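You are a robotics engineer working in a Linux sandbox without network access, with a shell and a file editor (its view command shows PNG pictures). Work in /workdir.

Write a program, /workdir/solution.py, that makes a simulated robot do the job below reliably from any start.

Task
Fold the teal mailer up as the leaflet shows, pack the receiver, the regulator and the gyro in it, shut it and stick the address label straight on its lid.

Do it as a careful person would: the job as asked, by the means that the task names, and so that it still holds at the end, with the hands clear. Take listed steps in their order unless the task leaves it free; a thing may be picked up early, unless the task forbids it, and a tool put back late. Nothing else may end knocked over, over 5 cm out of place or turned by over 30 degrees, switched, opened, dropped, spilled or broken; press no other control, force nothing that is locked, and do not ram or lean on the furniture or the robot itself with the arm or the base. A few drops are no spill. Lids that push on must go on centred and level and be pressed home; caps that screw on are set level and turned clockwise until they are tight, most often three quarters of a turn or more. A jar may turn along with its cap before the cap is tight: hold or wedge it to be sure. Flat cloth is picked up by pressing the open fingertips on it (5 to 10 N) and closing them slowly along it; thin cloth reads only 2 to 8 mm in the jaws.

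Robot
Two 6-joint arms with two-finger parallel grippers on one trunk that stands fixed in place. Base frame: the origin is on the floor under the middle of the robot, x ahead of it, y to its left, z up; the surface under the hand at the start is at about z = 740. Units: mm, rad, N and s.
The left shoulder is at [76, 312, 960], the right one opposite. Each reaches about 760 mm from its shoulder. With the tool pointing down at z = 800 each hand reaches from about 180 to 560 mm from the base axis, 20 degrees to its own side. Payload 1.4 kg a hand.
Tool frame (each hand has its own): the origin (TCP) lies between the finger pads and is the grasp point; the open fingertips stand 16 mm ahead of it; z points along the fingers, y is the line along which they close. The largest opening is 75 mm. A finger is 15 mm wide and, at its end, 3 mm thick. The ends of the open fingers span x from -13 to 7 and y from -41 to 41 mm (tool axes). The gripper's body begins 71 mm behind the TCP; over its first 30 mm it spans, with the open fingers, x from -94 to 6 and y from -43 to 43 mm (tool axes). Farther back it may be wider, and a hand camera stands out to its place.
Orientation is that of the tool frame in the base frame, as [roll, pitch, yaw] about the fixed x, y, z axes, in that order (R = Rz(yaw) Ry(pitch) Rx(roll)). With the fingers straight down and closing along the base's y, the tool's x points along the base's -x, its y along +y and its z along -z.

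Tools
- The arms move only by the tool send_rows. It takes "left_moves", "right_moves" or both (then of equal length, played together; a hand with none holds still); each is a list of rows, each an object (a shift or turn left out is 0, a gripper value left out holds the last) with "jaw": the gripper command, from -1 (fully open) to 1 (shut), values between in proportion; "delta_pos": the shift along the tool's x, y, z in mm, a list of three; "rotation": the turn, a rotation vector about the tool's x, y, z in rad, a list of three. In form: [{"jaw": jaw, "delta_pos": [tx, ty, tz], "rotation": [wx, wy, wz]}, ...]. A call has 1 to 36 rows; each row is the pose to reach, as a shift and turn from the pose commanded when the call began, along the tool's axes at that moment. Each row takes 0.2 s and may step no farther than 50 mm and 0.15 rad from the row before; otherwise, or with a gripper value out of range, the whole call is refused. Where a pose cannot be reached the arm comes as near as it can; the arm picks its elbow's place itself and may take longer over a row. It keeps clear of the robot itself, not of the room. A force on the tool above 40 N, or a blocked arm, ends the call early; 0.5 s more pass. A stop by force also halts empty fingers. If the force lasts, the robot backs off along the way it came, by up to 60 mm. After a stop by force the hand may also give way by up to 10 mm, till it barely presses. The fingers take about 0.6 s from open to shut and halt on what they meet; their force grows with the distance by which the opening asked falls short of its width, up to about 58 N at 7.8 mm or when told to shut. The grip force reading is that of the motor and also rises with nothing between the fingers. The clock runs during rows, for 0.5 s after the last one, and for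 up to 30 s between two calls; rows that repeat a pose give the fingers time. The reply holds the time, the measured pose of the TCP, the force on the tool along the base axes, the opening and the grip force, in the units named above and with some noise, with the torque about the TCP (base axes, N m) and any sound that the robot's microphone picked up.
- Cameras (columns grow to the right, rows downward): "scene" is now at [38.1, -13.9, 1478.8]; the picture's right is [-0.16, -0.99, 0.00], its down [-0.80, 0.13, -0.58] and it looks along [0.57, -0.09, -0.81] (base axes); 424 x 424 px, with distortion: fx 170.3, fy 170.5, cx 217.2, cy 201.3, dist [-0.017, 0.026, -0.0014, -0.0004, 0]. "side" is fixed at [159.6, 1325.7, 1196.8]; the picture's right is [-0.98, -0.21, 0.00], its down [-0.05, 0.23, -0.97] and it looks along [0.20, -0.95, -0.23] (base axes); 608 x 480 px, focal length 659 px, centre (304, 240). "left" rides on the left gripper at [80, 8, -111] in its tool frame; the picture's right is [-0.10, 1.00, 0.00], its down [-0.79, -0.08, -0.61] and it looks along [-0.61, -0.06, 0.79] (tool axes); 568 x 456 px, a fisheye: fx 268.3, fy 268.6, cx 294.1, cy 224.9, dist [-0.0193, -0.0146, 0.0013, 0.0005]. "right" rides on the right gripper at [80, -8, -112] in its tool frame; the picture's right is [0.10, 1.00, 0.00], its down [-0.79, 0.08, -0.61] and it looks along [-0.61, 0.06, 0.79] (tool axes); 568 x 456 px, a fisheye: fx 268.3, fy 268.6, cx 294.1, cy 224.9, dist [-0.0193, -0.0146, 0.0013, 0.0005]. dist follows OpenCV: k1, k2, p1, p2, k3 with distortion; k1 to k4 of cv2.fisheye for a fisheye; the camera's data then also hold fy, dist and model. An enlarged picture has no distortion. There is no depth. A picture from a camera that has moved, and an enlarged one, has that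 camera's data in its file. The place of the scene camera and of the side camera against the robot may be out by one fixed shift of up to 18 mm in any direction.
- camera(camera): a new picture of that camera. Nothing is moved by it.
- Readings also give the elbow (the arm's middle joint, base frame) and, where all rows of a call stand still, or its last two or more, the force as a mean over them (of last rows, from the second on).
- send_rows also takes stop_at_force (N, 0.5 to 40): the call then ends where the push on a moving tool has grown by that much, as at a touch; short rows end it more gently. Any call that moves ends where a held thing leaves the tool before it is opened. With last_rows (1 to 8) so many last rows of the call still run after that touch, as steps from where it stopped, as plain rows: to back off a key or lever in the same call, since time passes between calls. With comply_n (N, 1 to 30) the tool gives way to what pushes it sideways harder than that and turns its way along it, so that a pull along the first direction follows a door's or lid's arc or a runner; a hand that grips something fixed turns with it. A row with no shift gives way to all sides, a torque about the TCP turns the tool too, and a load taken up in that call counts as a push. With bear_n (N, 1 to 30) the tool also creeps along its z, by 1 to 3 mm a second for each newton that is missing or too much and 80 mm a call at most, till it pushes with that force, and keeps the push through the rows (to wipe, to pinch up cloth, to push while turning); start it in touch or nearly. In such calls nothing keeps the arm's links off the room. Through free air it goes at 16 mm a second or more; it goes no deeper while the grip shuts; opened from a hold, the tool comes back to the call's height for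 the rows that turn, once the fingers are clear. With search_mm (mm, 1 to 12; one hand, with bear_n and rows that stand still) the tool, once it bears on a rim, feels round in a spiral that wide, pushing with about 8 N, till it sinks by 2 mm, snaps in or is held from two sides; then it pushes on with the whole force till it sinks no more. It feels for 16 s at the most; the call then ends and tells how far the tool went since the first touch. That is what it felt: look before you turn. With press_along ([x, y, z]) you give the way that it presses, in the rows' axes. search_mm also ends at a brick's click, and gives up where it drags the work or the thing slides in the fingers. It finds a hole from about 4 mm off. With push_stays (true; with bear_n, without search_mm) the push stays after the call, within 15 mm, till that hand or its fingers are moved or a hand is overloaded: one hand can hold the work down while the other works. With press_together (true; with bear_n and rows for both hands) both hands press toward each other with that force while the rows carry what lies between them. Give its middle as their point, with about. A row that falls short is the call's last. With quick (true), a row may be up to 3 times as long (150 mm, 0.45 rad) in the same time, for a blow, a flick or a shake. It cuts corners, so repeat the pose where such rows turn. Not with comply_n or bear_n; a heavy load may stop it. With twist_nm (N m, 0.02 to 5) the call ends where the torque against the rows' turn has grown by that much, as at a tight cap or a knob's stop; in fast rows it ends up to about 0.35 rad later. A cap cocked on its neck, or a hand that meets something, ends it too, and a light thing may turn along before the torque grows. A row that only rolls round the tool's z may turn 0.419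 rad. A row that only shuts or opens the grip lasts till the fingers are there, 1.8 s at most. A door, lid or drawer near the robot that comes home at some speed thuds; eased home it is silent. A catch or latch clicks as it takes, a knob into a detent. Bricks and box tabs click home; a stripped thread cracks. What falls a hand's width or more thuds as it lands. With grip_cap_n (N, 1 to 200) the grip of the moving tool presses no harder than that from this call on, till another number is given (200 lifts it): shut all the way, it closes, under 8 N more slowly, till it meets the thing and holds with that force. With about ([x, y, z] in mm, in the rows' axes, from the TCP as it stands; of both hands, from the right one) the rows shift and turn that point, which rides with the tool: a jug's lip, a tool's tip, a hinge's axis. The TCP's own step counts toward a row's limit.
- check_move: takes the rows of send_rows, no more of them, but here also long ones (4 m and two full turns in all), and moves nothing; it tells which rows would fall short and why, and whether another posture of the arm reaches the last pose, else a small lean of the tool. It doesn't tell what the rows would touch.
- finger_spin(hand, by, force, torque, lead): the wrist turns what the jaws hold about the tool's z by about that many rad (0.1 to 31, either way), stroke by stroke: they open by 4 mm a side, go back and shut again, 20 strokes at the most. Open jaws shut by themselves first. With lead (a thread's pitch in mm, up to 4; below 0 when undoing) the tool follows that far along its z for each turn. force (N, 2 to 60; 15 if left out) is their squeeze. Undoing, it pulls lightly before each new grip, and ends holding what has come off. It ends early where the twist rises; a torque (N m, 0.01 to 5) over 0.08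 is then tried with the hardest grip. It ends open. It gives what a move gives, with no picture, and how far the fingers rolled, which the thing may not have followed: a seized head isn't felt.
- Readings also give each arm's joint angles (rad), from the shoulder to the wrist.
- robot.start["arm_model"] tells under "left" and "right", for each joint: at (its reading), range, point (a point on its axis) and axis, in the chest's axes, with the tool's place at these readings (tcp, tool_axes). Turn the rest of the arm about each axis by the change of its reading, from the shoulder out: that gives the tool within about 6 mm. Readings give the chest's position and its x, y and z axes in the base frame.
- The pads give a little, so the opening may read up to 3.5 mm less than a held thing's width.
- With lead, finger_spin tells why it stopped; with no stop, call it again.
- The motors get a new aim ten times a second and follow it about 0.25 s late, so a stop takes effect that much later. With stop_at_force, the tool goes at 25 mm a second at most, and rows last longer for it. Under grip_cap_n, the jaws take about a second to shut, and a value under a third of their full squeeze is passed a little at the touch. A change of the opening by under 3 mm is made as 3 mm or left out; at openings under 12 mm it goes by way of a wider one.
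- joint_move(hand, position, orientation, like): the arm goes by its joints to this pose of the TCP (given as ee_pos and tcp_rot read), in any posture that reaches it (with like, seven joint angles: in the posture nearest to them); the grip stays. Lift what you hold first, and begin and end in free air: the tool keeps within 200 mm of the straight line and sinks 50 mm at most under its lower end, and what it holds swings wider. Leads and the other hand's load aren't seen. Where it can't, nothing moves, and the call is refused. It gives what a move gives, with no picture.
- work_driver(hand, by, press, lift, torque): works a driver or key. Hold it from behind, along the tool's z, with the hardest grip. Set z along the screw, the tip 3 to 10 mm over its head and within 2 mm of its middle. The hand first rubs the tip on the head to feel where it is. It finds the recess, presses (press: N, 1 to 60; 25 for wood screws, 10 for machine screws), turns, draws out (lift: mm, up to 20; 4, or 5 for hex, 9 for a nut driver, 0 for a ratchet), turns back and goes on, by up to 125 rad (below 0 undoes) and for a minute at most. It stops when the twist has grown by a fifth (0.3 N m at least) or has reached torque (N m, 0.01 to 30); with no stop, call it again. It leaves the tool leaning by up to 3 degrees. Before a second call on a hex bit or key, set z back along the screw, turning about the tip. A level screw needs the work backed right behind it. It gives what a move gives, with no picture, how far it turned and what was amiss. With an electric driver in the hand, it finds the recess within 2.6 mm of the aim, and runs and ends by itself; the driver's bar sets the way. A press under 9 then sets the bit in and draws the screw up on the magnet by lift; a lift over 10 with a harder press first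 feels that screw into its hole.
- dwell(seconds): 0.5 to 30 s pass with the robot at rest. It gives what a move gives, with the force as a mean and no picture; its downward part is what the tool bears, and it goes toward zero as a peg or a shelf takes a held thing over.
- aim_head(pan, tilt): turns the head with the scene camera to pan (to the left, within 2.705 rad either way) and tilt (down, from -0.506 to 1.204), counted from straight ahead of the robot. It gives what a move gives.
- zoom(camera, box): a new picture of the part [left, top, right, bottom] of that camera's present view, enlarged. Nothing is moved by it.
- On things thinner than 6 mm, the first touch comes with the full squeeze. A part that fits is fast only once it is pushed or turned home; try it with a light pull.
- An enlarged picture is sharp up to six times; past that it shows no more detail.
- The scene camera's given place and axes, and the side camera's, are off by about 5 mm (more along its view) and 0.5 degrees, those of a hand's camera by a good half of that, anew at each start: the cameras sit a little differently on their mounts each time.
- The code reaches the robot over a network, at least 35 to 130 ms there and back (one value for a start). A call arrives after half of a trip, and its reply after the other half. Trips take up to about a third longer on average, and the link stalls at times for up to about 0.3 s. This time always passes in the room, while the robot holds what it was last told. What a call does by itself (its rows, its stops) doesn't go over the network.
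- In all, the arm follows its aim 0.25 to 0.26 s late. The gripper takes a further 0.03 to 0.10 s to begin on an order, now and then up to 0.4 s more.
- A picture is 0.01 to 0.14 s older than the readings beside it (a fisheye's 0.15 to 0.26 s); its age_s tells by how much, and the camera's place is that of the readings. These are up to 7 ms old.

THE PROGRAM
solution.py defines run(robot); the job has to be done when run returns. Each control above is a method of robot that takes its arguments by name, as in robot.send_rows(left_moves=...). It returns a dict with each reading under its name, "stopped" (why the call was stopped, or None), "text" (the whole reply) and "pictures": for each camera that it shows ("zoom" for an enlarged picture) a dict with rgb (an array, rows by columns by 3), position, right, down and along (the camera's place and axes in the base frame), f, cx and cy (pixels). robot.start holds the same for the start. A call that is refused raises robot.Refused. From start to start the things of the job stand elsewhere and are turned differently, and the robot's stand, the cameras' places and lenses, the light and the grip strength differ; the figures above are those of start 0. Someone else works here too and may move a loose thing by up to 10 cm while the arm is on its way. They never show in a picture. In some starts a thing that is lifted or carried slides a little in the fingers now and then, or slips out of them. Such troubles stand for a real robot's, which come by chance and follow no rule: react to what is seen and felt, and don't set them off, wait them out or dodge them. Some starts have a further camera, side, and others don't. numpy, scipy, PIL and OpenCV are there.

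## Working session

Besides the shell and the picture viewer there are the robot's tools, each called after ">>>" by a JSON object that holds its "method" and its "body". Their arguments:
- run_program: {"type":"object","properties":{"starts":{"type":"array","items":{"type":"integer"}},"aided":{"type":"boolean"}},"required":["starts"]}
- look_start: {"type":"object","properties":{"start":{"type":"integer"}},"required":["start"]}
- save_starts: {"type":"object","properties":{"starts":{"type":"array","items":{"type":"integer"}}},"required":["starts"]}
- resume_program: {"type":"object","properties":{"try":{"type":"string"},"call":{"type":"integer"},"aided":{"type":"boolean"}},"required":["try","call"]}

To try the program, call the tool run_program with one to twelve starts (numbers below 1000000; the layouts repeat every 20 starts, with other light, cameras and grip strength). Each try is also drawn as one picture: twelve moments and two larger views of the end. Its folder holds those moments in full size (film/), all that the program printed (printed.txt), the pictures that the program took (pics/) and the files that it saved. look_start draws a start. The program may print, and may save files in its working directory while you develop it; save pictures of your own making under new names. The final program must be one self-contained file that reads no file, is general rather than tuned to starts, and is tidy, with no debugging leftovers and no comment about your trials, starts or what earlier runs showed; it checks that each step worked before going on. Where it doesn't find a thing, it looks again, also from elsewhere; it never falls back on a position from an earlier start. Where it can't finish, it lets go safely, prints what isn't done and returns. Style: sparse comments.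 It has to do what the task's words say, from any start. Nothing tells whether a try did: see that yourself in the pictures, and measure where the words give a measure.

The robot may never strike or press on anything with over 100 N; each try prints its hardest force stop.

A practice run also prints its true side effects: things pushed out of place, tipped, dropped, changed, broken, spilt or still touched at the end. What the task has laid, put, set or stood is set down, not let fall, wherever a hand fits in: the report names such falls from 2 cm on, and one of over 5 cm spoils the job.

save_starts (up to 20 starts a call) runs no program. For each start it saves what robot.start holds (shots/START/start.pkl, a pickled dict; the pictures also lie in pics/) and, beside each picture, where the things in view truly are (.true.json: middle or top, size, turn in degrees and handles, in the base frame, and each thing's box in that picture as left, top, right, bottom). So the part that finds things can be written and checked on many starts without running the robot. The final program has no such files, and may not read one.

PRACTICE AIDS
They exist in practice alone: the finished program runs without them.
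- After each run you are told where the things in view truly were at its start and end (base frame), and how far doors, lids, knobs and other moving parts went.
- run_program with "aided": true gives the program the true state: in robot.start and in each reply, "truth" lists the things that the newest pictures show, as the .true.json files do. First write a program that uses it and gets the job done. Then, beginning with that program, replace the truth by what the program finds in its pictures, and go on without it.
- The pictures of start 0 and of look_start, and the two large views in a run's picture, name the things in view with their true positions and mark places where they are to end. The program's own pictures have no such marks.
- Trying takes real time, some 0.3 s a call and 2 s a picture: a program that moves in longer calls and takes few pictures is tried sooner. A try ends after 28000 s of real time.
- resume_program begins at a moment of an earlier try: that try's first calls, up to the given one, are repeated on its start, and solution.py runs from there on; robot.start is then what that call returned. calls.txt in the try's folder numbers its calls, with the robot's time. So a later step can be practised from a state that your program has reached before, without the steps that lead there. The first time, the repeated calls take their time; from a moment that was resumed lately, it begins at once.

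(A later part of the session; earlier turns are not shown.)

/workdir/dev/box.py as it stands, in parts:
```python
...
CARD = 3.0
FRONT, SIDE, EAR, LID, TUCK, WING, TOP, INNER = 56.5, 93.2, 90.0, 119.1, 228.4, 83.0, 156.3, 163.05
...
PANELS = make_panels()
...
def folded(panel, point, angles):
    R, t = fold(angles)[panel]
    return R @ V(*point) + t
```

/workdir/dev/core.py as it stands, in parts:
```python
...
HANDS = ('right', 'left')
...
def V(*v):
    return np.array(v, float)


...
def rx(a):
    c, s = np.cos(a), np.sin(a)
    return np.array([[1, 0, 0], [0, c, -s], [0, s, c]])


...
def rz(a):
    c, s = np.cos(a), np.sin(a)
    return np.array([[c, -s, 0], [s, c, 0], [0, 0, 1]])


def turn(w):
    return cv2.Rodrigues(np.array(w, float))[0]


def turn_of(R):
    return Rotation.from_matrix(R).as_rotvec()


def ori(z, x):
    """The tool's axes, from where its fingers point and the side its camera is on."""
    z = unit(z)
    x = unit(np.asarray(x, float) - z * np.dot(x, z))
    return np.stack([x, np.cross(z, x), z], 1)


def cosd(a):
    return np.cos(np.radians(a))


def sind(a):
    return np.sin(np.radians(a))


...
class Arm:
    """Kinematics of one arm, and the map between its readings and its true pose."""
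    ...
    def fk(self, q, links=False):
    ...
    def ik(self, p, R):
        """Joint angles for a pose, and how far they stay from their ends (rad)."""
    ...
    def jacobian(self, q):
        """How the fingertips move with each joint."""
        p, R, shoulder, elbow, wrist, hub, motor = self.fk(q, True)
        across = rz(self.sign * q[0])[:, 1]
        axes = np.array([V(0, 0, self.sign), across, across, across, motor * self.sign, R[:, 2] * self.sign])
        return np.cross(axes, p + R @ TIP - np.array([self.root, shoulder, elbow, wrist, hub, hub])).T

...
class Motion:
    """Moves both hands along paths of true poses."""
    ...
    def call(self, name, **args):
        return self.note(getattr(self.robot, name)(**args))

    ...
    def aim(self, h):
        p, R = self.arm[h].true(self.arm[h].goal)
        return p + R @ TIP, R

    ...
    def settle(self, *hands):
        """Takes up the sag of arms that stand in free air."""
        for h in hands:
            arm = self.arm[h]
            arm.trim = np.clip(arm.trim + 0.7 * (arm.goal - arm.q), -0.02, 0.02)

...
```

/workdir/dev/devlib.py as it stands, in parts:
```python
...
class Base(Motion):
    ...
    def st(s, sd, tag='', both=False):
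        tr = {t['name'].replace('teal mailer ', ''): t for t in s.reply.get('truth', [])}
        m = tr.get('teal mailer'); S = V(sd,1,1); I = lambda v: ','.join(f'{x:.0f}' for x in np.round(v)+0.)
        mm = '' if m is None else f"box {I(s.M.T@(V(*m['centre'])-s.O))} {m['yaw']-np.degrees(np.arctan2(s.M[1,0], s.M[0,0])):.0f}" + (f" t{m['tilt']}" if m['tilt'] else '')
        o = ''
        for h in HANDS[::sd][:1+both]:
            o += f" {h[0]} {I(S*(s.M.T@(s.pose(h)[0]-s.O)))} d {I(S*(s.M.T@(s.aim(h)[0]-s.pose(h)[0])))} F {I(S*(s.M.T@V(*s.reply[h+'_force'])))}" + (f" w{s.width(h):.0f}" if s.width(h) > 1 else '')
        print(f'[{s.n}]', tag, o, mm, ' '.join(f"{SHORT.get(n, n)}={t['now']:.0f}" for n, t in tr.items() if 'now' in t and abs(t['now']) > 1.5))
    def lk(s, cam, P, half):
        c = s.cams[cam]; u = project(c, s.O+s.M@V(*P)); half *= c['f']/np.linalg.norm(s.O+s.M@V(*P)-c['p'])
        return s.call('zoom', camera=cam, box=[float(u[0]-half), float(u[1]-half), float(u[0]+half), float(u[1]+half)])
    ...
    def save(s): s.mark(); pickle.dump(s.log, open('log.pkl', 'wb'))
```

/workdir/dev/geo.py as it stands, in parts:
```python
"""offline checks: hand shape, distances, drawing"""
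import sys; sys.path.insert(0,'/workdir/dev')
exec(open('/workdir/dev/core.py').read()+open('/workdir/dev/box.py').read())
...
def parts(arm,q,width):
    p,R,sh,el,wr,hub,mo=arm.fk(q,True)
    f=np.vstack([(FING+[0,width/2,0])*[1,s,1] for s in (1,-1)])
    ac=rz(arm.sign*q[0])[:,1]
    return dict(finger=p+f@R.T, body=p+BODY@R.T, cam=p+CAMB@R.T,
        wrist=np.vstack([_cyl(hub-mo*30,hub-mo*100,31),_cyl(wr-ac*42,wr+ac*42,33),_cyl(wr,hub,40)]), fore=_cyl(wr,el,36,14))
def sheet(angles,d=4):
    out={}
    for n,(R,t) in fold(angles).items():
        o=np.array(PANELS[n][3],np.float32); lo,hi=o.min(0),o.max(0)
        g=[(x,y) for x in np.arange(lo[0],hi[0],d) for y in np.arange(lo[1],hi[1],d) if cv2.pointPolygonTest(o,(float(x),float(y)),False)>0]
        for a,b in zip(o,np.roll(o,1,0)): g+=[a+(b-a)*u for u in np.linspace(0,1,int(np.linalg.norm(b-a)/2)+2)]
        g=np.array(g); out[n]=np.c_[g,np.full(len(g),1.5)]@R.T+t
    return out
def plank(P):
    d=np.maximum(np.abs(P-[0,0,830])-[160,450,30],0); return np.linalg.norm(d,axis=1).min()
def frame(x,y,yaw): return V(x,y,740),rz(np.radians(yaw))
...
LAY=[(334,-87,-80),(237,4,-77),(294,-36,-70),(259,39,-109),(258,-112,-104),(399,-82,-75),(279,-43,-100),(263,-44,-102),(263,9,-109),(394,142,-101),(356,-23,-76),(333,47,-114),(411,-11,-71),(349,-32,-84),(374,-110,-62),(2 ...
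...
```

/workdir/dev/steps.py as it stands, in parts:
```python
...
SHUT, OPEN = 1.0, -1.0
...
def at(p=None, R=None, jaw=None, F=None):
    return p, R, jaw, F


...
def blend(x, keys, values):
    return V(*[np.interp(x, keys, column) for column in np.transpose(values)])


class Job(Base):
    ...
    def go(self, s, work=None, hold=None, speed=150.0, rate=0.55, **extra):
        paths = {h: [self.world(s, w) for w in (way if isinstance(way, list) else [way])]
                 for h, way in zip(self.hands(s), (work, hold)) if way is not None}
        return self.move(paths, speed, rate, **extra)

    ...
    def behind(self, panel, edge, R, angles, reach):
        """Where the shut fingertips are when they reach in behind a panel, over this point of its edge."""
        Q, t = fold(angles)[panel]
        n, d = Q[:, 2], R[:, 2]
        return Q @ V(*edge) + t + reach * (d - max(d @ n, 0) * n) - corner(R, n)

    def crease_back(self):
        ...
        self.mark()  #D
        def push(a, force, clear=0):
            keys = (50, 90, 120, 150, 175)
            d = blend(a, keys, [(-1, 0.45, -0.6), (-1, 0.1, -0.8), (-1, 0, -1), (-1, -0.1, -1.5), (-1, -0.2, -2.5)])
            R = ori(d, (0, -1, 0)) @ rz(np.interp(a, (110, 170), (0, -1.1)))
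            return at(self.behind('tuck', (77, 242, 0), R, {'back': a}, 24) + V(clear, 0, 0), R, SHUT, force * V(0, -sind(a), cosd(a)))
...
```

```bash
cd /workdir; python3 - <<'E'
s=open('dev/steps.py').read()
i=s.index("        def push(a, force")
s=s[:i]+'''
    def push_lid(self, a, force=0, clear=0):
        d = blend(a, (50, 90, 120, 150), [(-1, 0.45, -0.6), (-1, 0.1, -0.8), (-1, 0, -1), (-1, -0.1, -1.5)])
        R = ori(d, (0, -1, 0)) @ rz(np.interp(a, (110, 170), (0, -1.1)))
        return at(self.behind('tuck', (77, 242, 0), R, {'back': a}, 24) + V(clear, 0, 0), R, SHUT, force * V(0, -sind(a), cosd(a)))

'''
open('dev/steps.py','w').write(s)
E
cat > dev/e.py <<'E'
def run(robot):
    b = Job(robot); P=b.push_lid
    b.go(1, [P(65, 0, 95), P(43, 0, 60), P(43)], speed=100)
    b.go(1, [P(a, np.interp(a, (55, 100), (0, 3))) for a in range(52,141,8)], speed=80); b.lk('scene', (0,70,30), 50); b.st(1,140)
    b.go(1, [P(a) for a in range(130,49,-16)], speed=100); b.lk('scene', (0,70,30), 50); b.st(1,'rest')
    b.go(1, [P(a, np.interp(a, (70, 130), (0, 3))) for a in range(52,141,8)], speed=80); b.st(1,140)
    b.call('dwell',seconds=30); b.call('dwell',seconds=30); b.st(1,140)
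    b.go(1, [P(a) for a in range(130,49,-16)]+[P(55,0,70)], speed=100); b.st(1,'rest')
    b.call('dwell',seconds=30);  b.st(1,'rest')
    b.save()
E
./mk dev/e.py 34 41
```

```text
(no output)
```

>>> {"method": "resume_program", "body": {"try": "034_start18", "call": 41, "aided": true}}

```text
start 18: the program ran to its end; ended at 205 s after 10 calls; force stops 0; side effects: ml box left inner is still touched; picture: runs/035_start18/film.png
truly, at the start (base frame, mm): teal mailer middle [311.0, -14.0, 741.0], turned -72.0 degrees; receiver middle [422.0, 374.0, 752.0], turned -10.0 degrees; teal mailer inside top [315.0, -13.0, 743.0], turned -72.0 degrees; regulator middle [412.0, 300.0, 753.0], turned -3.0 degrees; gyro middle [432.0, 449.0, 752.0], turned -1.0 degrees; address label middle [358.0, -368.0, 815.0], turned -70.0 degrees; teal mailer front wall middle [227.0, -40.0, 741.0], turned to 0.0 degrees (shut 90.0, open 0.0); sunscreen middle [265.0, 585.0, 781.0], turned -100.0 degrees; teal mailer right front ear middle [263.0, -150.0, 741.0], turned to -0.0 degrees (shut 90.0, open 0.0); teal mailer right outer wall middle [349.0, -133.0, 741.0], turned to -0.0 degrees (shut 90.0, open 0.0); teal mailer right wall top middle [359.0, -166.0, 741.0], turned to 0.0 degrees (shut 90.0, open 0.0); teal mailer back wall middle [395.0, 13.0, 741.0], turned to -0.0 degrees (shut 90.0, open 0.0); teal mailer left front ear middle [194.0, 69.0, 741.0], turned to -0.0 degrees (shut 90.0, open 0.0); teal mailer right back ear middle [428.0, -97.0, 741.0], turned to 0.0 degrees (shut 90.0, open 0.0); teal mailer left outer wall middle [273.0, 105.0, 741.0], turned to -0.0 degrees (shut 90.0, open 0.0); teal mailer right inner wall middle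 [370.0, -199.0, 741.0], turned to 0.0 degrees (shut 90.0, open 0.0)
truly, at the end (base frame, mm): teal mailer middle [416.0, 22.0, 742.0], turned -104.0 degrees; receiver middle [423.0, 379.0, 752.0], turned -10.0 degrees; teal mailer inside top [420.0, 21.0, 743.0], turned -104.0 degrees; regulator middle [414.0, 304.0, 753.0], turned -3.0 degrees; gyro middle [432.0, 453.0, 752.0], turned -1.0 degrees; address label middle [358.0, -368.0, 815.0], turned -70.0 degrees; teal mailer left inner wall middle [464.0, 210.0, 741.0], turned to 0.5 degrees (shut 90.0, open 0.0); teal mailer left wall top middle [456.0, 177.0, 741.0], turned to -0.5 degrees (shut 90.0, open 0.0); teal mailer left outer wall middle [447.0, 143.0, 741.0], turned to -0.0 degrees (shut 90.0, open 0.0); teal mailer left back ear middle [505.0, 118.0, 771.0], turned to -1.1 degrees (shut 90.0, open 0.0); teal mailer left front ear middle [363.0, 154.0, 753.0], turned to 0.5 degrees (shut 90.0, open 0.0); teal mailer right lid wing middle [455.0, -94.0, 860.0], turned to 29.1 degrees (shut 90.0, open 0.0); teal mailer left lid wing middle [517.0, 105.0, 858.0], turned to 0.1 degrees (shut 90.0, open 0.0); teal mailer right back ear middle [448.0, -105.0, 771.0], turned to -1.1 degrees (shut 90.0, open 0.0); teal mailer tuck flap middle [504.0, -1.0, 939.0], turned to 0.1 degrees (shut 90.0, open 0.0); spares tray middle [423.0, 379.0, 746.0], turned -7.0 degrees
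truly, parts that move: teal mailer front wall turns from 90 (shut) to 0 (open) degrees: 0 at the start, 0 to 60 on the way, 21.9 at the end; teal mailer right front ear turns from 90 (shut) to 0 (open) degrees: -0 at the start, -0 to -0 on the way, 0 at the end; teal mailer right outer wall turns from 90 (shut) to 0 (open) degrees: -0 at the start, -0 to 2.5 on the way, 0.6 at the end; teal mailer right wall top turns from 90 (shut) to 0 (open) degrees: 0 at the start, 0 to 0 on the way, -0 at the end; teal mailer back wall turns from 90 (shut) to 0 (open) degrees: -0 at the start, -0 to 49.2 on the way, 42.7 at the end; teal mailer left front ear turns from 90 (shut) to 0 (open) degrees: -0 at the start, -0 to 0.6 on the way, 0.5 at the end; teal mailer right back ear turns from 90 (shut) to 0 (open) degrees: 0 at the start, -1.3 to 0.1 on the way, -1.1 at the end; teal mailer left outer wall turns from 90 (shut) to 0 (open) degrees: -0 at the start, -0 to 2.2 on the way, -0 at the end
[44] 140  r 63,-79,115 d -4,8,2 F -1,1,2 box 0,0,2 0 Rw=29 L=9
[46] rest  r 61,191,134 d 1,0,-4 F 1,-3,0 box 0,0,2 0 Rw=29
[47] 140  r 64,-79,114 d -5,8,3 F -1,2,1 box 0,0,2 0 Rw=29 Lbe=-2 L=9
[49] 140  r 64,-81,112 d -5,10,5 F -1,1,2 box 0,0,2 0 Rw=29 Lbe=-3 L=9
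[50] rest  r 129,179,141 d 2,-1,-2 F 1,-1,0 box 0,0,2 0 Rw=29
[51] rest  r 132,179,142 d 0,0,-3 F 0,2,-1 box 0,0,2 0 Rw=29
MARK 51
```

```bash
cd /workdir; python3 - <<'E'
import pickle,numpy as np
exec(open('dev/core.py').read())
L=pickle.load(open('runs/035_start18/log.pkl','rb')); O=V(416,22,741.5); M=rz(np.radians(-104))
for n,k,r in L:
    o=n+' %.0f'%r.get('clock',0)
    for t in r.get('truth',[]):
        if any(w in t['name'] for w in ('left back ear','tuck','left lid wing','mailer lid','back wall')):
            p=M.T@(V(*t['centre'])-O); o+=f" {t['name'][12:]} {np.degrees(np.arctan2(p[2],p[1]-56.5)):.1f} ({t['now']})"
    print(o)
E
./mont 35 2 400 all
```

```text
send_rows 94 tuck flap 43.1 (0.1) lid 42.8 (0.8) left back ear 40.1 (-1.5)
send_rows 99 tuck flap 141.9 (0.1) left back ear 133.3 (-1.4) lid 139.8 (9.3) left lid wing 139.7 (0.1)
zoom 0 tuck flap 141.9 (0.1) left back ear 133.3 (-1.5) lid 139.8 (9.4) left lid wing 139.7 (0.1)
send_rows 103 tuck flap 64.7 (0.1) left back ear 60.7 (-1.4) lid 64.4 (1.1) left lid wing 64.2 (0.1)
zoom 0 tuck flap 64.7 (0.1) left back ear 60.7 (-1.4) lid 64.4 (1.1) left lid wing 64.2 (0.1)
send_rows 108 tuck flap 142.1 (0.1) left back ear 133.3 (-1.6) lid 139.8 (9.1) left lid wing 140.0 (0.1)
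dwell 139 tuck flap 143.0 (0.1) left back ear 133.3 (-2.7) lid 140.6 (9.3) left lid wing 140.7 (0.1)
dwell 170 tuck flap 143.0 (0.1) left back ear 133.3 (-3.0) lid 140.9 (9.3) left lid wing 140.7 (0.1)
send_rows 174 left back ear 77.3 (-1.2) left lid wing 79.6 (0.1) tuck flap 80.2 (0.1)
dwell 205 left back ear 77.3 (-1.1) left lid wing 79.6 (0.1) tuck flap 80.1 (0.1)
(800, 400) 2
```

```bash
cd /workdir; cat > dev/e.py <<'E'
def run(robot):
    b = Job(robot); P=b.push_lid
    def ang():
        p=b.M.T@(V(*b.T['tuck flap']['centre'])-b.O-V(0,0,1.5)); return round(np.degrees(np.arctan2(p[2],p[1]-56.5)),1)
    b.go(1, [P(65, 0, 95), P(43, 0, 60), P(43)], speed=100); b.lk('scene', (0,70,30), 150)
    for w in (0,0,5,10,20,30,60,120):
        b.go(1, [P(a, np.interp(a, (55, 100), (0, 2.6))) for a in range(52,141,8)], speed=120); top=ang()
        for k in range(int(np.ceil(w/30))): b.call('dwell',seconds=min(w,30))
        b.go(1, [P(a) for a in range(130,49,-16)], speed=120); print(w, top, ang(), b.reply['clock'])
    b.save()
E
./mk dev/e.py 34 41
```

```text
(no output)
```

>>> {"method": "resume_program", "body": {"try": "034_start18", "call": 41, "aided": true}}

```text
start 18: the program ran to its end; ended at 415 s after 28 calls; force stops 0; side effects: ml box left inner is still touched; picture: runs/036_start18/film.png
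truly, at the start (base frame, mm): teal mailer middle [311.0, -14.0, 741.0], turned -72.0 degrees; receiver middle [422.0, 374.0, 752.0], turned -10.0 degrees; teal mailer inside top [315.0, -13.0, 743.0], turned -72.0 degrees; regulator middle [412.0, 300.0, 753.0], turned -3.0 degrees; gyro middle [432.0, 449.0, 752.0], turned -1.0 degrees; address label middle [358.0, -368.0, 815.0], turned -70.0 degrees; teal mailer front wall middle [227.0, -40.0, 741.0], turned to 0.0 degrees (shut 90.0, open 0.0); sunscreen middle [265.0, 585.0, 781.0], turned -100.0 degrees; teal mailer right front ear middle [263.0, -150.0, 741.0], turned to -0.0 degrees (shut 90.0, open 0.0); teal mailer right outer wall middle [349.0, -133.0, 741.0], turned to -0.0 degrees (shut 90.0, open 0.0); teal mailer right wall top middle [359.0, -166.0, 741.0], turned to 0.0 degrees (shut 90.0, open 0.0); teal mailer back wall middle [395.0, 13.0, 741.0], turned to -0.0 degrees (shut 90.0, open 0.0); teal mailer left front ear middle [194.0, 69.0, 741.0], turned to -0.0 degrees (shut 90.0, open 0.0); teal mailer right back ear middle [428.0, -97.0, 741.0], turned to 0.0 degrees (shut 90.0, open 0.0); teal mailer left outer wall middle [273.0, 105.0, 741.0], turned to -0.0 degrees (shut 90.0, open 0.0); teal mailer right inner wall middle [370.0, -199.0, 741.0], turned to 0.0 degrees (shut 90.0, open 0.0)
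truly, at the end (base frame, mm): teal mailer middle [415.0, 22.0, 742.0], turned -105.0 degrees; receiver middle [423.0, 379.0, 752.0], turned -10.0 degrees; teal mailer inside top [419.0, 21.0, 743.0], turned -105.0 degrees; regulator middle [414.0, 304.0, 753.0], turned -3.0 degrees; gyro middle [432.0, 453.0, 752.0], turned -1.0 degrees; address label middle [358.0, -368.0, 815.0], turned -70.0 degrees; teal mailer left inner wall middle [464.0, 210.0, 741.0], turned to 0.5 degrees (shut 90.0, open 0.0); teal mailer left wall top middle [455.0, 177.0, 741.0], turned to -0.5 degrees (shut 90.0, open 0.0); teal mailer left outer wall middle [447.0, 143.0, 741.0], turned to -0.0 degrees (shut 90.0, open 0.0); teal mailer left back ear middle [505.0, 118.0, 771.0], turned to -1.1 degrees (shut 90.0, open 0.0); teal mailer left front ear middle [362.0, 155.0, 753.0], turned to 0.4 degrees (shut 90.0, open 0.0); teal mailer right lid wing middle [453.0, -93.0, 860.0], turned to 28.9 degrees (shut 90.0, open 0.0); teal mailer lid middle [490.0, 3.0, 858.0], turned to 1.4 degrees (shut 90.0, open 0.0); teal mailer tuck flap middle [502.0, 0.0, 939.0], turned to 0.2 degrees (shut 90.0, open 0.0); teal mailer left lid wing middle [516.0, 105.0, 858.0], turned to -0.2 degrees (shut 90.0, open 0.0); teal mailer right back ear middle [447.0, -105.0, 771.0], turned to -1.1 degrees (shut 90.0, open 0.0)
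truly, parts that move: teal mailer front wall turns from 90 (shut) to 0 (open) degrees: 0 at the start, 0 to 0 on the way, 0 at the end; teal mailer right front ear turns from 90 (shut) to 0 (open) degrees: -0 at the start, -0 to -0 on the way, 0 at the end; teal mailer right outer wall turns from 90 (shut) to 0 (open) degrees: -0 at the start, -0 to -0 on the way, -0 at the end; teal mailer right wall top turns from 90 (shut) to 0 (open) degrees: 0 at the start, 0 to 0 on the way, 0 at the end; teal mailer back wall turns from 90 (shut) to 0 (open) degrees: -0 at the start, -0 to -0 on the way, -0 at the end; teal mailer left front ear turns from 90 (shut) to 0 (open) degrees: -0 at the start, -0 to 0.6 on the way, 0.4 at the end; teal mailer right back ear turns from 90 (shut) to 0 (open) degrees: 0 at the start, -1.4 to 0.1 on the way, -1.1 at the end; teal mailer left outer wall turns from 90 (shut) to 0 (open) degrees: -0 at the start, -0.2 to 0.2 on the way, -0 at the end
0 141.8 64.3 102.7
0 141.5 69.2 111.5
5 141.9 78.4 125.8
10 141.1 79.6 145.1
20 141.9 79.8 174.4
30 141.9 79.8 213.7
60 141.9 80.1 283.5
120 141.5 80.7 414.6
MARK 69
```

```bash
cd /workdir; for r in runs/03[1-6]*; do echo $r $(stat -c '%w' $r | cut -c12-19) $(stat -c '%y' $r/film.png | cut -c12-19) $(stat -c '%y' $r/solution.py | cut -c12-19); done; cat runs/036*/calls.txt | cut -c1-100 | sed -n '1,3p;40,46p'; nproc; uptime
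```

```text
runs/031_start18 03:04:36 00:00:00 03:04:36
runs/032_start18 03:22:55 00:00:00 03:22:55
runs/033_start18 03:30:39 00:00:00 03:30:39
runs/034_start18 03:36:43 00:00:00 03:36:43
runs/035_start18 03:45:01 00:00:00 03:45:01
runs/036_start18 03:51:08 00:00:00 03:51:08
1 0.1 s zoom
2 4.3 s send_rows
3 5.4 s send_rows
40 88.0 s send_rows
41 90.3 s send_rows
42 93.7 s send_rows
43 93.8 s zoom
44 98.9 s send_rows
45 102.7 s send_rows
46 107.7 s send_rows
2
 04:01:32 up  3:39,  0 users,  load average: 0.00, 0.00, 0.00
```

```bash
cd /workdir; for r in runs/03[1-6]*; do echo $r $(stat -c '%w' $r | cut -c12-19) $(stat -c '%w' $r/film.png | cut -c12-19) $(stat -c '%z' $r/printed.txt | cut -c12-19) $(tail -1 $r/calls.txt); done
```

```text
runs/031_start18 03:04:36 03:08:39 03:08:28 68 132.2 s zoom
runs/032_start18 03:22:55 03:27:40 03:27:10 57 109.8 s zoom
runs/033_start18 03:30:39 03:35:10 03:34:39 53 109.5 s zoom
runs/034_start18 03:36:43 03:41:43 03:41:09 50 107.6 s zoom
runs/035_start18 03:45:01 03:50:27 03:49:59 51 204.8 s dwell
runs/036_start18 03:51:08 04:01:10 04:00:40 69 414.6 s send_rows
```

```bash
cd /workdir; cat > dev/steps.py <<'E'
# ---------------------------------------------------------------- the job
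# Steps are written for the right hand at work and the left one holding; s = -1 mirrors them.

SHUT, OPEN = 1.0, -1.0
UP = V(0, 0, 1)
FREE = (0, 0, 0)


def finger_edges():
    back = np.arange(0, 72, 2.0)
    slope, thick = np.interp(back, (0, 48, 59, 69), (-6, -48, -60, -94)), np.interp(back, (0, 28, 76), (3, 7, 25))
    return np.vstack([np.stack([x + 0 * back, y, -back], 1) for x in (slope, 6.5) for y in (thick, 0 * back)])


FINGER = finger_edges()


def jaw_for(width):
    return 1 - width / 37.5


def at(p=None, R=None, jaw=None, F=None):
    return p, R, jaw, F


def corner(R, way):
    """From the middle of the shut fingertips to their corner that lies farthest this way."""
    return R @ (np.tanh(8 * (R.T @ V(*way))) * V(6.5, 3, 0))


def blend(x, keys, values):
    return V(*[np.interp(x, keys, column) for column in np.transpose(values)])


def behind(panel, point, angles, R, force=0.0):
    """The shut fingers just touching a panel's outer face, their tips at this point of it."""
    Q, t = fold(angles)[panel]
    P = np.vstack([FINGER, FINGER * V(1, -1, 1)]) @ R.T @ Q + V(*point, 0)
    outline = np.array(PANELS[panel][3], np.float32)
    depth = max(z for x, y, z in P if cv2.pointPolygonTest(outline, (x, y), True) > -1)
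    return at(Q @ V(*point, -depth) + t, R, SHUT, force * Q[:, 2])


class Job(Base):
    def hands(self, s):
        return HANDS[::s]

    def world(self, s, point):
        p, R, jaw, F = (*point, None, None, None)[:4]
        M = self.M * V(s, 1, 1)
        return (None if p is None else self.O + M @ V(*p), None if R is None else M @ R * V(1, s, 1), jaw,
                None if F is None else M @ V(*F))

    def go(self, s, work=None, hold=None, speed=180.0, rate=0.65, **extra):
        paths = {h: [self.world(s, w) for w in (way if isinstance(way, list) else [way])]
                 for h, way in zip(self.hands(s), (work, hold)) if way is not None}
        return self.move(paths, speed, rate, **extra)

    def fly(self, s, work=None, hold=None):
        return self.travel({h: self.world(s, w)[:3] for h, w in zip(self.hands(s), (work, hold)) if w is not None})

    def wait(self, seconds):
        self.call('dwell', seconds=seconds)

    def press(self, s, p, R, jaw, force, via=(), work=None):
        """Brings the holding hand down on a point and has it press there."""
        p = V(*p) - corner(R, -UP)
        self.go(s, work, [at(F=FREE), *via, at(p + UP * 28, R, jaw), at(p + UP * 11)])
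        self.go(s, hold=[at(p - UP), at(F=-force * UP)], speed=16)

    def off(self, s, height):
        """The holding hand's place, lifted to this height."""
        return at(self.tip(s, 1) * V(1, 1, 0) + UP * height)

    def pry(self, s, panel, edge, R, push, lift, top):
        """Stands one finger pad against a flap's edge, pushes toward its crease and rises till it stays up."""
        out = V(*PANELS[panel][2], 0)
        lead = -30 * R[:, 1] * np.sign(R[:, 1] @ out) + UP * 5 * abs(R[2, 0])
        start = V(*edge) + lead + 9 * out
        self.go(s, [at(start + UP * 45, R, jaw_for(60)), at(start + UP * 11)])
        self.settle(self.hands(s)[0])
        self.go(s, [at(start - UP), at(F=-2 * UP), at(V(*edge) + lead - UP, F=-1.5 * out - 2 * UP)], speed=13)
        brace = lambda f: at(F=0.5 * f * out - 18 * UP)
        ramp = np.linspace(2, push, 5)
        way = [at(F=-f * out - 3 * UP) for f in ramp]
        for a in np.linspace(0, top, 8)[1:]:
            along, across = out * cosd(a) + UP * sind(a), UP * cosd(a) - out * sind(a)
            way.append(at(folded(panel, edge, {panel: a}) + lead, F=lift * min(a / 14, 1) * across - push * along))
        self.go(s, way, [brace(f) for f in ramp], speed=30)
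        self.st(s, 'pried')  #D
        back = folded(panel, edge, {panel: top / 2}) + lead
        self.go(s, [at(back, F=FREE), at(back + 10 * out + 25 * UP)], brace(0), speed=80)
        self.st(s, 'free')  #D

    def pinch_wing(self):
        R, H = ori((-0.09, 0.12, -1), (0, -1, 0)), ori((0.45, 0.35, -1), (-0.45, -0.35, 0))
        self.fly(1, at((115, 183, 80), R, jaw_for(60)), at((-40, 160, 80), H, OPEN))
        self.press(1, (-40, 160, CARD), H, OPEN, 18)
        self.pry(1, 'wing+', (135.4, 183, 0), R, 12, 4, 52)
        L = self.grip(0)[1]
        low = V(124, 184, 3) + 30 * L[:, 1] * np.sign(L[2, 1])
        self.go(1, [at(low + V(30, 0, 35), L), at(low + V(30, 0, 0))], speed=100)
        self.go(1, [at(low), self.grip(0), at(jaw=SHUT)], speed=50, grip_cap_n=20)
        self.st(1, 'pinch')  #D

    def grip(self, back, front=0, across=0, along=0):
        """The pose of the hand that pinches the wing, with the base tipped up about the front crease."""
        B, c, a = rx(np.radians(front)), V(0, -FRONT, 0), back + front
        Q, t = fold({'back': back, 'wing+': np.interp(a, (80, 110), (55, 30))})['wing+']
        R = B @ Q @ rz(np.radians(min(a * 0.75 - 15, 54))) @ ori((-1, 0, 0), (0, -1, 0))
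        return at(c + B @ (Q @ V(121, 184, CARD / 2) + t - c) + 10 * R[:, 2], R, F=rx(np.radians(a)) @ V(0, along, across))

    def lift_lid(self):
        self.press(1, (-55, 0, CARD), ori((0.5, 0.1, -1), (-1, 0, 0)), SHUT, 16, [self.off(1, 28)])
        self.go(1, [self.grip(a, 0, 3) for a in np.linspace(0, 86, 9)[1:]], speed=80)
        self.wait(4)
        self.st(1, 'top')  #D
        self.go(1, [self.grip(a) for a in (74, 62, 50)], speed=90)
        self.go(1, hold=[at(F=FREE), self.off(1, 30)])
        self.st(1, 'rest')  #D

    def carry(self, O, M):
        O0, M0, spin, ways = self.O, self.M, turn_of(self.M.T @ M), {h: [] for h in HANDS}
        held = self.tip(1, 1), self.M.T @ self.aim('left')[1]
        for t in np.linspace(0, 1, 5)[1:]:
            self.O, self.M = O0 + (O - O0) * t, M0 @ turn(spin * t)
            ways['right'].append(self.world(1, self.grip(50)))
            ways['left'].append(self.world(1, held))
        self.move(ways, speed=70)
        self.st(1, 'carried')  #D

    def break_front(self):
        self.press(1, (40, -76, CARD), ori((0.45, 0.35, -1), (-1, 0, 0)), SHUT, 17)
        self.go(1, [self.grip(52, f, 0.5, 2.5) for f in range(10, 61, 10)], speed=80)
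        self.wait(4)
        self.st(1, 'top')  #D
        self.go(1, [self.grip(58, 46, 0.7), self.grip(56, 35), at(jaw=OPEN), at()], speed=80)
        self.go(1, [at(self.tip(1) - 55 * self.grip(56, 35)[1][:, 2]), at(jaw=SHUT)], grip_cap_n=200)
        self.go(1, hold=[at(F=FREE), at((40, -74, 20))], speed=15)
        self.go(1, at((170, -40, 150), ori((-1, 0.35, -1), (1, -1, 0))), [at((30, -75, 60)), at((-110, -40, 90))])
        self.st(1, 'free')  #D

    def crease_front(self, rest):
        def push(a, force=0):
            R = ori(blend(a, (40, 130), [(-1, 0.3, -1.2), (-1, 0.4, -1.2)]), blend(a, (40, 130), [(1, -0.5, 0), (1, -2, 0)]))
            p, R, jaw, F = behind('front', (-40, -107), {'front': a}, R, force)
            return at(p, R, jaw, F + force * V(-0.3, 0, 0))
        start = push(rest)[0] + V(0, -12, 0)
        self.press(1, (-112, 29, CARD), ori((0.55, 0, -1), (-1, 0, 0)), jaw_for(44), 20, work=[at(start + UP * 70, push(rest)[1], SHUT)])
        self.go(1, at(start))
        self.go(1, [push(a, np.interp(a, (rest, rest * 1.8), (0, 12))) for a in np.linspace(rest, 140, 9)], speed=40)
        self.wait(6)
        self.st(1, 'over', True)  #D
        self.go(1, [push(120, 5), push(100, 1), push(82), push(68), at(push(68)[0] + V(30, 0, 70))], speed=90)
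        self.st(1, 'free')  #D

    def crease_back(self, rest):
        def push(a, force=0, clear=0):
            R = ori(blend(a, (50, 90, 120, 150), [(-1, 0.45, -0.6), (-1, 0.1, -0.8), (-1, 0, -1), (-1, -0.1, -1.5)]), (0, -1, 0))
            p, R, jaw, F = behind('tuck', (56, 238), {'back': a}, R, force)
            return at(p + V(clear, 0, 0), R, jaw, F)
        self.press(1, (-190, 0, CARD), ori((0.55, 0, -1), (-1, 0, 0)), OPEN, 18, [self.off(1, 28)], work=[at((160, -20, 150)), push(75, 0, 100)])
        self.go(1, [push(rest - 9, 0, 60), push(rest - 9)], speed=120)
        self.go(1, [push(a, np.interp(a, (rest, rest * 1.8), (0, 3))) for a in np.linspace(rest, 141, 11)], speed=110)
        self.wait(6)
        self.st(1, 'over')  #D
        self.go(1, [push(a) for a in range(128, 69, -14)] + [push(72, 0, 95)], speed=140)
        self.st(1, 'free')  #D

    def hold_base(self, s, via, work=None):
        self.press(s, (-15, -5, CARD), ori((0.5, 0, -1), (-1, 0, 0)), jaw_for(54), 18, via, work)

    def fold_ear(self, s, wall):
        def push(e, force=0):
            if wall == 'front':
                R = ori((-0.6, 0.25, -1), blend(e, (0, 150), [(1, -0.3, 0), (1, -0.3, 0)]))
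            else:
                R = ori(blend(e, (0, 60, 150), [(-1, 0, -0.8), (-1, 0.45, -0.9), (-0.55, 0.75, -1)]),
                        blend(e, (0, 60, 150), [(0.3, -1, 0), (1, -0.7, 0), (1, 0, 0)]))
            return behind(wall + ' ear+', (126, 84 if wall == 'back' else -84), {wall: 80, wall + ' ear+': e}, R, force)
        start = push(-18)
        self.go(s, [at(start[0] + (V(40, 0, 60) if wall == 'back' else V(10, 0, 70)), start[1], SHUT), start])
        self.go(s, [push(e, np.clip(e / 5, 0, 2.2)) for e in range(0, 157, 13)], speed=60)
        self.wait(4)
        self.st(s, wall)  #D
        self.go(s, [push(e) for e in (130, 105, 80, 65)] + [at(push(65)[0] + V(45, -10, 55))], speed=100)
        self.st(s, 'free')  #D

    def roll_side(self, s):
        R = ori((-0.09, 0, -1), (0, -1, 0))
        self.go(s, at((200, 0, 70), R, jaw_for(60)))
        self.pry(s, 'outer+', (224, 0, 0), R, 7, 2, 50)
        self.mark()  #D
        def lift(a, force=0):
            R = ori(blend(a, (30, 90), [(-0.5, 0.2, -1), (-0.25, 0.6, -1)]), (0, -1, 0))
            return behind('inner+', (np.interp(a, (30, 80), (216, 207)), -10), {'outer+': a}, R, force)
        self.go(s, [at(lift(18)[0] + V(25, 0, 45), lift(18)[1], SHUT), at(lift(18)[0] + V(25, 0, 0)), lift(18)])
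        self.go(s, [lift(a, np.interp(a, (20, 45), (0, 1.4))) for a in range(27, 91, 9)], speed=70)
        self.wait(3)
        self.st(s, 'up')  #D
        self.mark()  #D
        def bend(a, force, width, lean):
            R = ori((-lean, 0.6, -1), (0, -1, 0))
            Q, t = fold({'outer+': 90, 'top+': a / 2, 'inner+': a / 2})['inner+']
            tip = Q @ V(207, -10, 0) + t - corner(R, Q[:, 2]) * V(0, 1, 1) - 1.5 * Q[:, 2] * V(1, 0, 0)
            if width is None:
                width = max(96 - tip[0], 0)
            return at(tip + R[:, 1] * np.sign(R[0, 1]) * width / 2, R, jaw_for(width), force)
        for a in range(15, 136, 15):
            w = np.interp(a, (0, 60, 105, 135), (0, 75, 70, 48))
            self.go(s, bend(a, np.interp(a, (0, 120), (3.3, 4)) * blend(a, (0, 90, 135), [(-1, 0, -0.2), (0, 0, -1), (0.2, 0, -1)]), w, np.interp(a, (0, 120), (0.25, 0))), speed=50)
            self.st(s, a)  #D
        self.mark()  #D
        for a in (150, 165, 180):
            self.go(s, bend(a, (0, 0, -3), None, 0), speed=40)
            self.st(s, a)  #D
        self.go(s, [at(jaw=SHUT)] * 2)
        self.go(s, at(F=(0, 0, -12)))
        self.st(s, 'shut')  #D
        self.go(s, [at(F=FREE), at(jaw=jaw_for(35)), at(self.tip(s) + V(0, -30, 70))])
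        self.st(s, 'free')  #D

E
cat > dev/dry.py <<'E'
"""dry run: steps against a fake robot; prints the tightest clearances of each call"""
import sys; sys.path.insert(0,'/workdir/dev')
exec(open('/workdir/dev/geo.py').read())
LAST={}
_fold=fold
def fold(angles):
    LAST.update(angles); return _fold(angles)
class W(tuple): pass
_S={}
def cloud(A):
    k=tuple(sorted((n,round(float(v))) for n,v in A.items()))
    if k not in _S:
        if 'flat' not in _S: _S['flat']=sheet({},5)
        F=_fold(A); P={n:v@F[n][0].T+F[n][1] for n,v in _S['flat'].items()}
        Q=np.vstack(list(P.values()))
        if 'tip' in A: c=V(0,-FRONT,0); Q=np.vstack([v if n.startswith('front') else (v-c)@rx(np.radians(A['tip'])).T+c for n,v in P.items()])
        _S[k]=(cKDTree(Q),np.concatenate([[n]*len(v) for n,v in P.items()]))
    return _S[k]
class Base(Motion):
    verbose=True
    def __init__(s,L):
        s.arm={h:Arm(h) for h in HANDS}; s.O,s.M=frame(*L); s.A={}; s.w={h:75 for h in HANDS}; s.time=0; s.rows=[]; s.draw=[]; s.wa={}
        for h,a in s.arm.items():
            a.q=a.goal=a.drive=a.ik(V(315,-250*a.sign,957),ori((0,0,-1),(-1,0,0)))[0]; a.sent=a.read=a.fk(a.q)
    def tip(s, sd, k=0): return V(sd,1,1)*(s.M.T@(s.aim(HANDS[::sd][k])[0]-s.O))
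    def st(s,*a,**k): pass
    def mark(s): pass
    def lk(s,*a): pass
    def width(s,h): return s.w[h]
    def call(s,name,**k): s.time+=k.get('seconds',0)+.2
    def move(s,paths,*a,**k):
        n=max(len(w) for w in paths.values()); s.ways=None
        for i in range(n):
            s.wa=s.was[i] if getattr(s,'was',None) and i<len(s.was) else s.wa
            Motion.move(s,{h:[w[min(i,len(w)-1)]] for h,w in paths.items()},*a,**k)
        s.was=None; s.time+=.7; s.report(); return True
    def travel(s,*a,**k): Motion.travel(s,*a,**k); s.time+=.7; s.report(); return True
    def play(s,steps,**k):
        n=len(next(iter(steps.values()))); s.time+=.2*n
        for i in range(n):
            D={}
            for h,seq in steps.items():
                a=s.arm[h]; q,jaw,F=seq[i]; a.q=a.goal=q; a.push=F
                if jaw is not None: s.w[h]=(1-jaw)*37.5
            if i==n-1 or i%3==2: s.look_over(list(steps),i==n-1)
        return True
    def look_over(s,hs,end):
        T,names=cloud({**s.A,**s.wa}); H={}; R=s.rows
        for h,a in s.arm.items():
            P=parts(a,a.q,s.w[h]); H[h]={n:(v-s.O)@s.M for n,v in P.items()}
            if h in hs:
                m=np.minimum(a.q-a.LOW,a.HIGH-a.q); R.append((h[0]+' m',np.degrees(m.min()),f'j{m.argmin()+1}')); R.append((h[0]+' elbow',np.degrees(a.q[2]-a.LOW[2]),''))
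                d=a.q+a.jacobian(a.q).T@a.push/a.STIFF
                R.append((h[0]+' plank',min(plank(np.vstack(list(x.values()))) for x in (P,parts(a,d,s.w[h]))),''))
                Q=np.vstack(list(H[h].values())); R.append((h[0]+' feeder',np.linalg.norm(np.maximum(np.abs(Q-[342,0,0])-[60,150,75],0),axis=1).min(),''))
            for n,v in H[h].items():
                if not end and s.wa: continue
                d,i=T.query(v,distance_upper_bound=14)
                for nm in set(names[i[d<14]]):
                    if n!='finger' or FINGERS: R.append((f'{h[0]} {n}:{nm}',d[d<14][names[i[d<14]]==nm].min()-1.5,''))
                if n!='finger': R.append((f'{h[0]} {n}:table',v[:,2].min(),''))
        Ql=np.vstack(list(H['left'].values()))[::2]; R.append(('gap',cKDTree(Ql).query(np.vstack(list(H['right'].values()))[::2],distance_upper_bound=60)[0].min(),'')); s.H=H
    def report(s):
        f=sys._getframe(2)
        while f.f_code.co_name in ('go','fly','press'): f=f.f_back
        B={}
        for k,v,t in s.rows:
            if k not in B or v<B[k][0]: B[k]=(v,t)
        lim=lambda k: 18 if k.endswith(' m') else 40 if 'elbow' in k else 30 if 'plank' in k else 20 if k=='gap' or 'table' in k or 'feeder' in k else 2 if 'finger' in k else 9
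        o=' '.join(f'{k}={v:.0f}{t}' for k,(v,t) in B.items() if v<lim(k))
        if o and s.verbose: print(f'  {f.f_code.co_name}:{f.f_lineno}',o)
        s.rows=[]
    def pic(s,tag=''):
        ims=[]; T,_=cloud({**s.A,**s.wa})
        for A in (V([1,0,0],[0,-1,0],[0,0,1]),V([1,0,0],[0,0,-1],[0,-1,0]),V([0,1,0],[0,0,-1],[1,0,0])):
            im=np.full((330,420,3),255,np.uint8); L=[(T.data,(150,150,0))]+[(v,{'finger':(0,0,200),'cam':(0,160,0)}.get(n,(60,60,60) if k=='right' else (160,100,100))) for k in s.H for n,v in s.H[k].items() if n!='fore']
            Q=np.vstack([v@A.T for v,c in L]); C=np.vstack([np.tile(c,(len(v),1)) for v,c in L]); o=Q[:,2].argsort(); u=(Q[o,:2]*.85+[210,165 if A[2,2] else 310]).astype(int); ok=(u>=0).all(1)&(u<[420,330]).all(1)
            im[u[ok,1],u[ok,0]]=C[o][ok]; cv2.putText(im,tag,(3,12),0,.4,(0,0,0)); ims.append(im)
        s.draw.append(np.hstack(ims))
FINGERS='-f' in sys.argv
exec(compile(open('/workdir/dev/steps.py').read(),'steps.py','exec'))
_at=at
def at(*a,**k):
    w=W(_at(*a,**k)); w.A=dict(LAST); return w
_go=Job.go
def go(s,sd,work=None,hold=None,**k):
    ws=work if isinstance(work,list) else [work]; s.was=[]; cur=s.wa
    for w in ws:
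        A=getattr(w,'A',None)
        if A: cur={(n.replace('+','-') if sd<0 else n):v for n,v in A.items()}
        s.was.append(cur)
    LAST.clear(); return _go(s,sd,work,hold,**k)
Job.go=go
_grip=Job.grip
def grip(s,back,front=0,*a):
    w=_grip(s,back,front,*a); w.A['tip']=front; LAST['tip']=front; return w
Job.grip=grip
def done(b,**A): b.A.update({k.replace('_',' ').replace('P','+').replace('N','-'):v for k,v in A.items()}); b.wa={}; LAST.clear(); print('t',round(b.time),A)
E
cat > dev/d1.py <<'E'
from dry import *
b=Job(LAY[18]); G=frame(378,-20,-90)
b.pinch_wing(); b.lift_lid(); done(b,back=50,wingP=33); b.carry(*G); b.break_front(); done(b,front=35)
b.crease_front(35); done(b,front=80); b.crease_back(50); done(b,back=80)
b.hold_base(1,[b.off(1,90),at((-60,-5,90))]); b.fold_ear(1,'back'); done(b,back_earP=90); b.fold_ear(1,'front'); done(b,front_earP=90)
b.roll_side(1); done(b,outerP=90,topP=90,innerP=90)
E
cd dev; time python3 d1.py
```

```text
  pinch_wing:97 r m=-3j3 r elbow=-3
  pry:80 r m=8j3 r elbow=8
  pry:82 r m=16j3 r elbow=16
  pry:89 r m=-3j3 r elbow=-3
  pry:92 r m=6j3 r elbow=6
  pinch_wing:102 r elbow=36
t 43 {'back': 50, 'wingP': 33}
  break_front:134 gap=18
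t 69 {'front': 35}
  crease_front:149 r plank=0 gap=1
  crease_front:150 r plank=4 r body:front=6 r cam:table=15
  crease_front:151 r plank=6 r body:front=1 r cam:table=15
  crease_front:154 r plank=9
t 92 {'front': 80}
  crease_back:164 l body:wing-=2
  crease_back:167 l body:wing-=2
t 117 {'back': 80}
  hold_base:171 l wrist:tuck=5
  hold_base:171 l wrist:tuck=3
  fold_ear:182 l wrist:tuck=3
  fold_ear:183 r feeder=11 l wrist:tuck=3 gap=1 r body:wing+=-0
  fold_ear:186 r feeder=1 l wrist:tuck=3 gap=2 r body:wing+=-1
t 140 {'back_earP': 90}
  fold_ear:182 r feeder=11 l wrist:tuck=3
  fold_ear:183 r feeder=6 l wrist:tuck=3 gap=1
  fold_ear:186 r feeder=20 l wrist:tuck=3 gap=3
t 152 {'front_earP': 90}
  roll_side:191 l wrist:tuck=3
  pry:80 r feeder=20 l wrist:tuck=3
  pry:82 r feeder=19 l wrist:tuck=3
  pry:89 l wrist:tuck=3
  pry:92 l wrist:tuck=3
  roll_side:197 r feeder=0 l wrist:tuck=3
  roll_side:198 r feeder=16 l wrist:tuck=3
  roll_side:211 l wrist:tuck=3
  roll_side:211 l wrist:tuck=3
  roll_side:211 l body:inner+=5 l wrist:tuck=3
  roll_side:211 l wrist:tuck=3 gap=13
  roll_side:211 l wrist:tuck=3 gap=8
  roll_side:211 l wrist:tuck=3 gap=5
  roll_side:211 l wrist:tuck=3 gap=3
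  roll_side:211 l wrist:tuck=3 gap=2
  roll_side:211 l wrist:tuck=3 gap=1
  roll_side:215 l wrist:tuck=3 gap=1
  roll_side:215 l wrist:tuck=3 gap=2
  roll_side:215 l wrist:tuck=3 gap=5
  roll_side:217 l wrist:tuck=3 gap=5
  roll_side:218 r plank=17 gap=5 l wrist:tuck=3
  roll_side:220 gap=5 l wrist:tuck=3
t 194 {'outerP': 90, 'topP': 90, 'innerP': 90}
real	0m8.903s
user	0m8.609s
sys	0m0.256s
```

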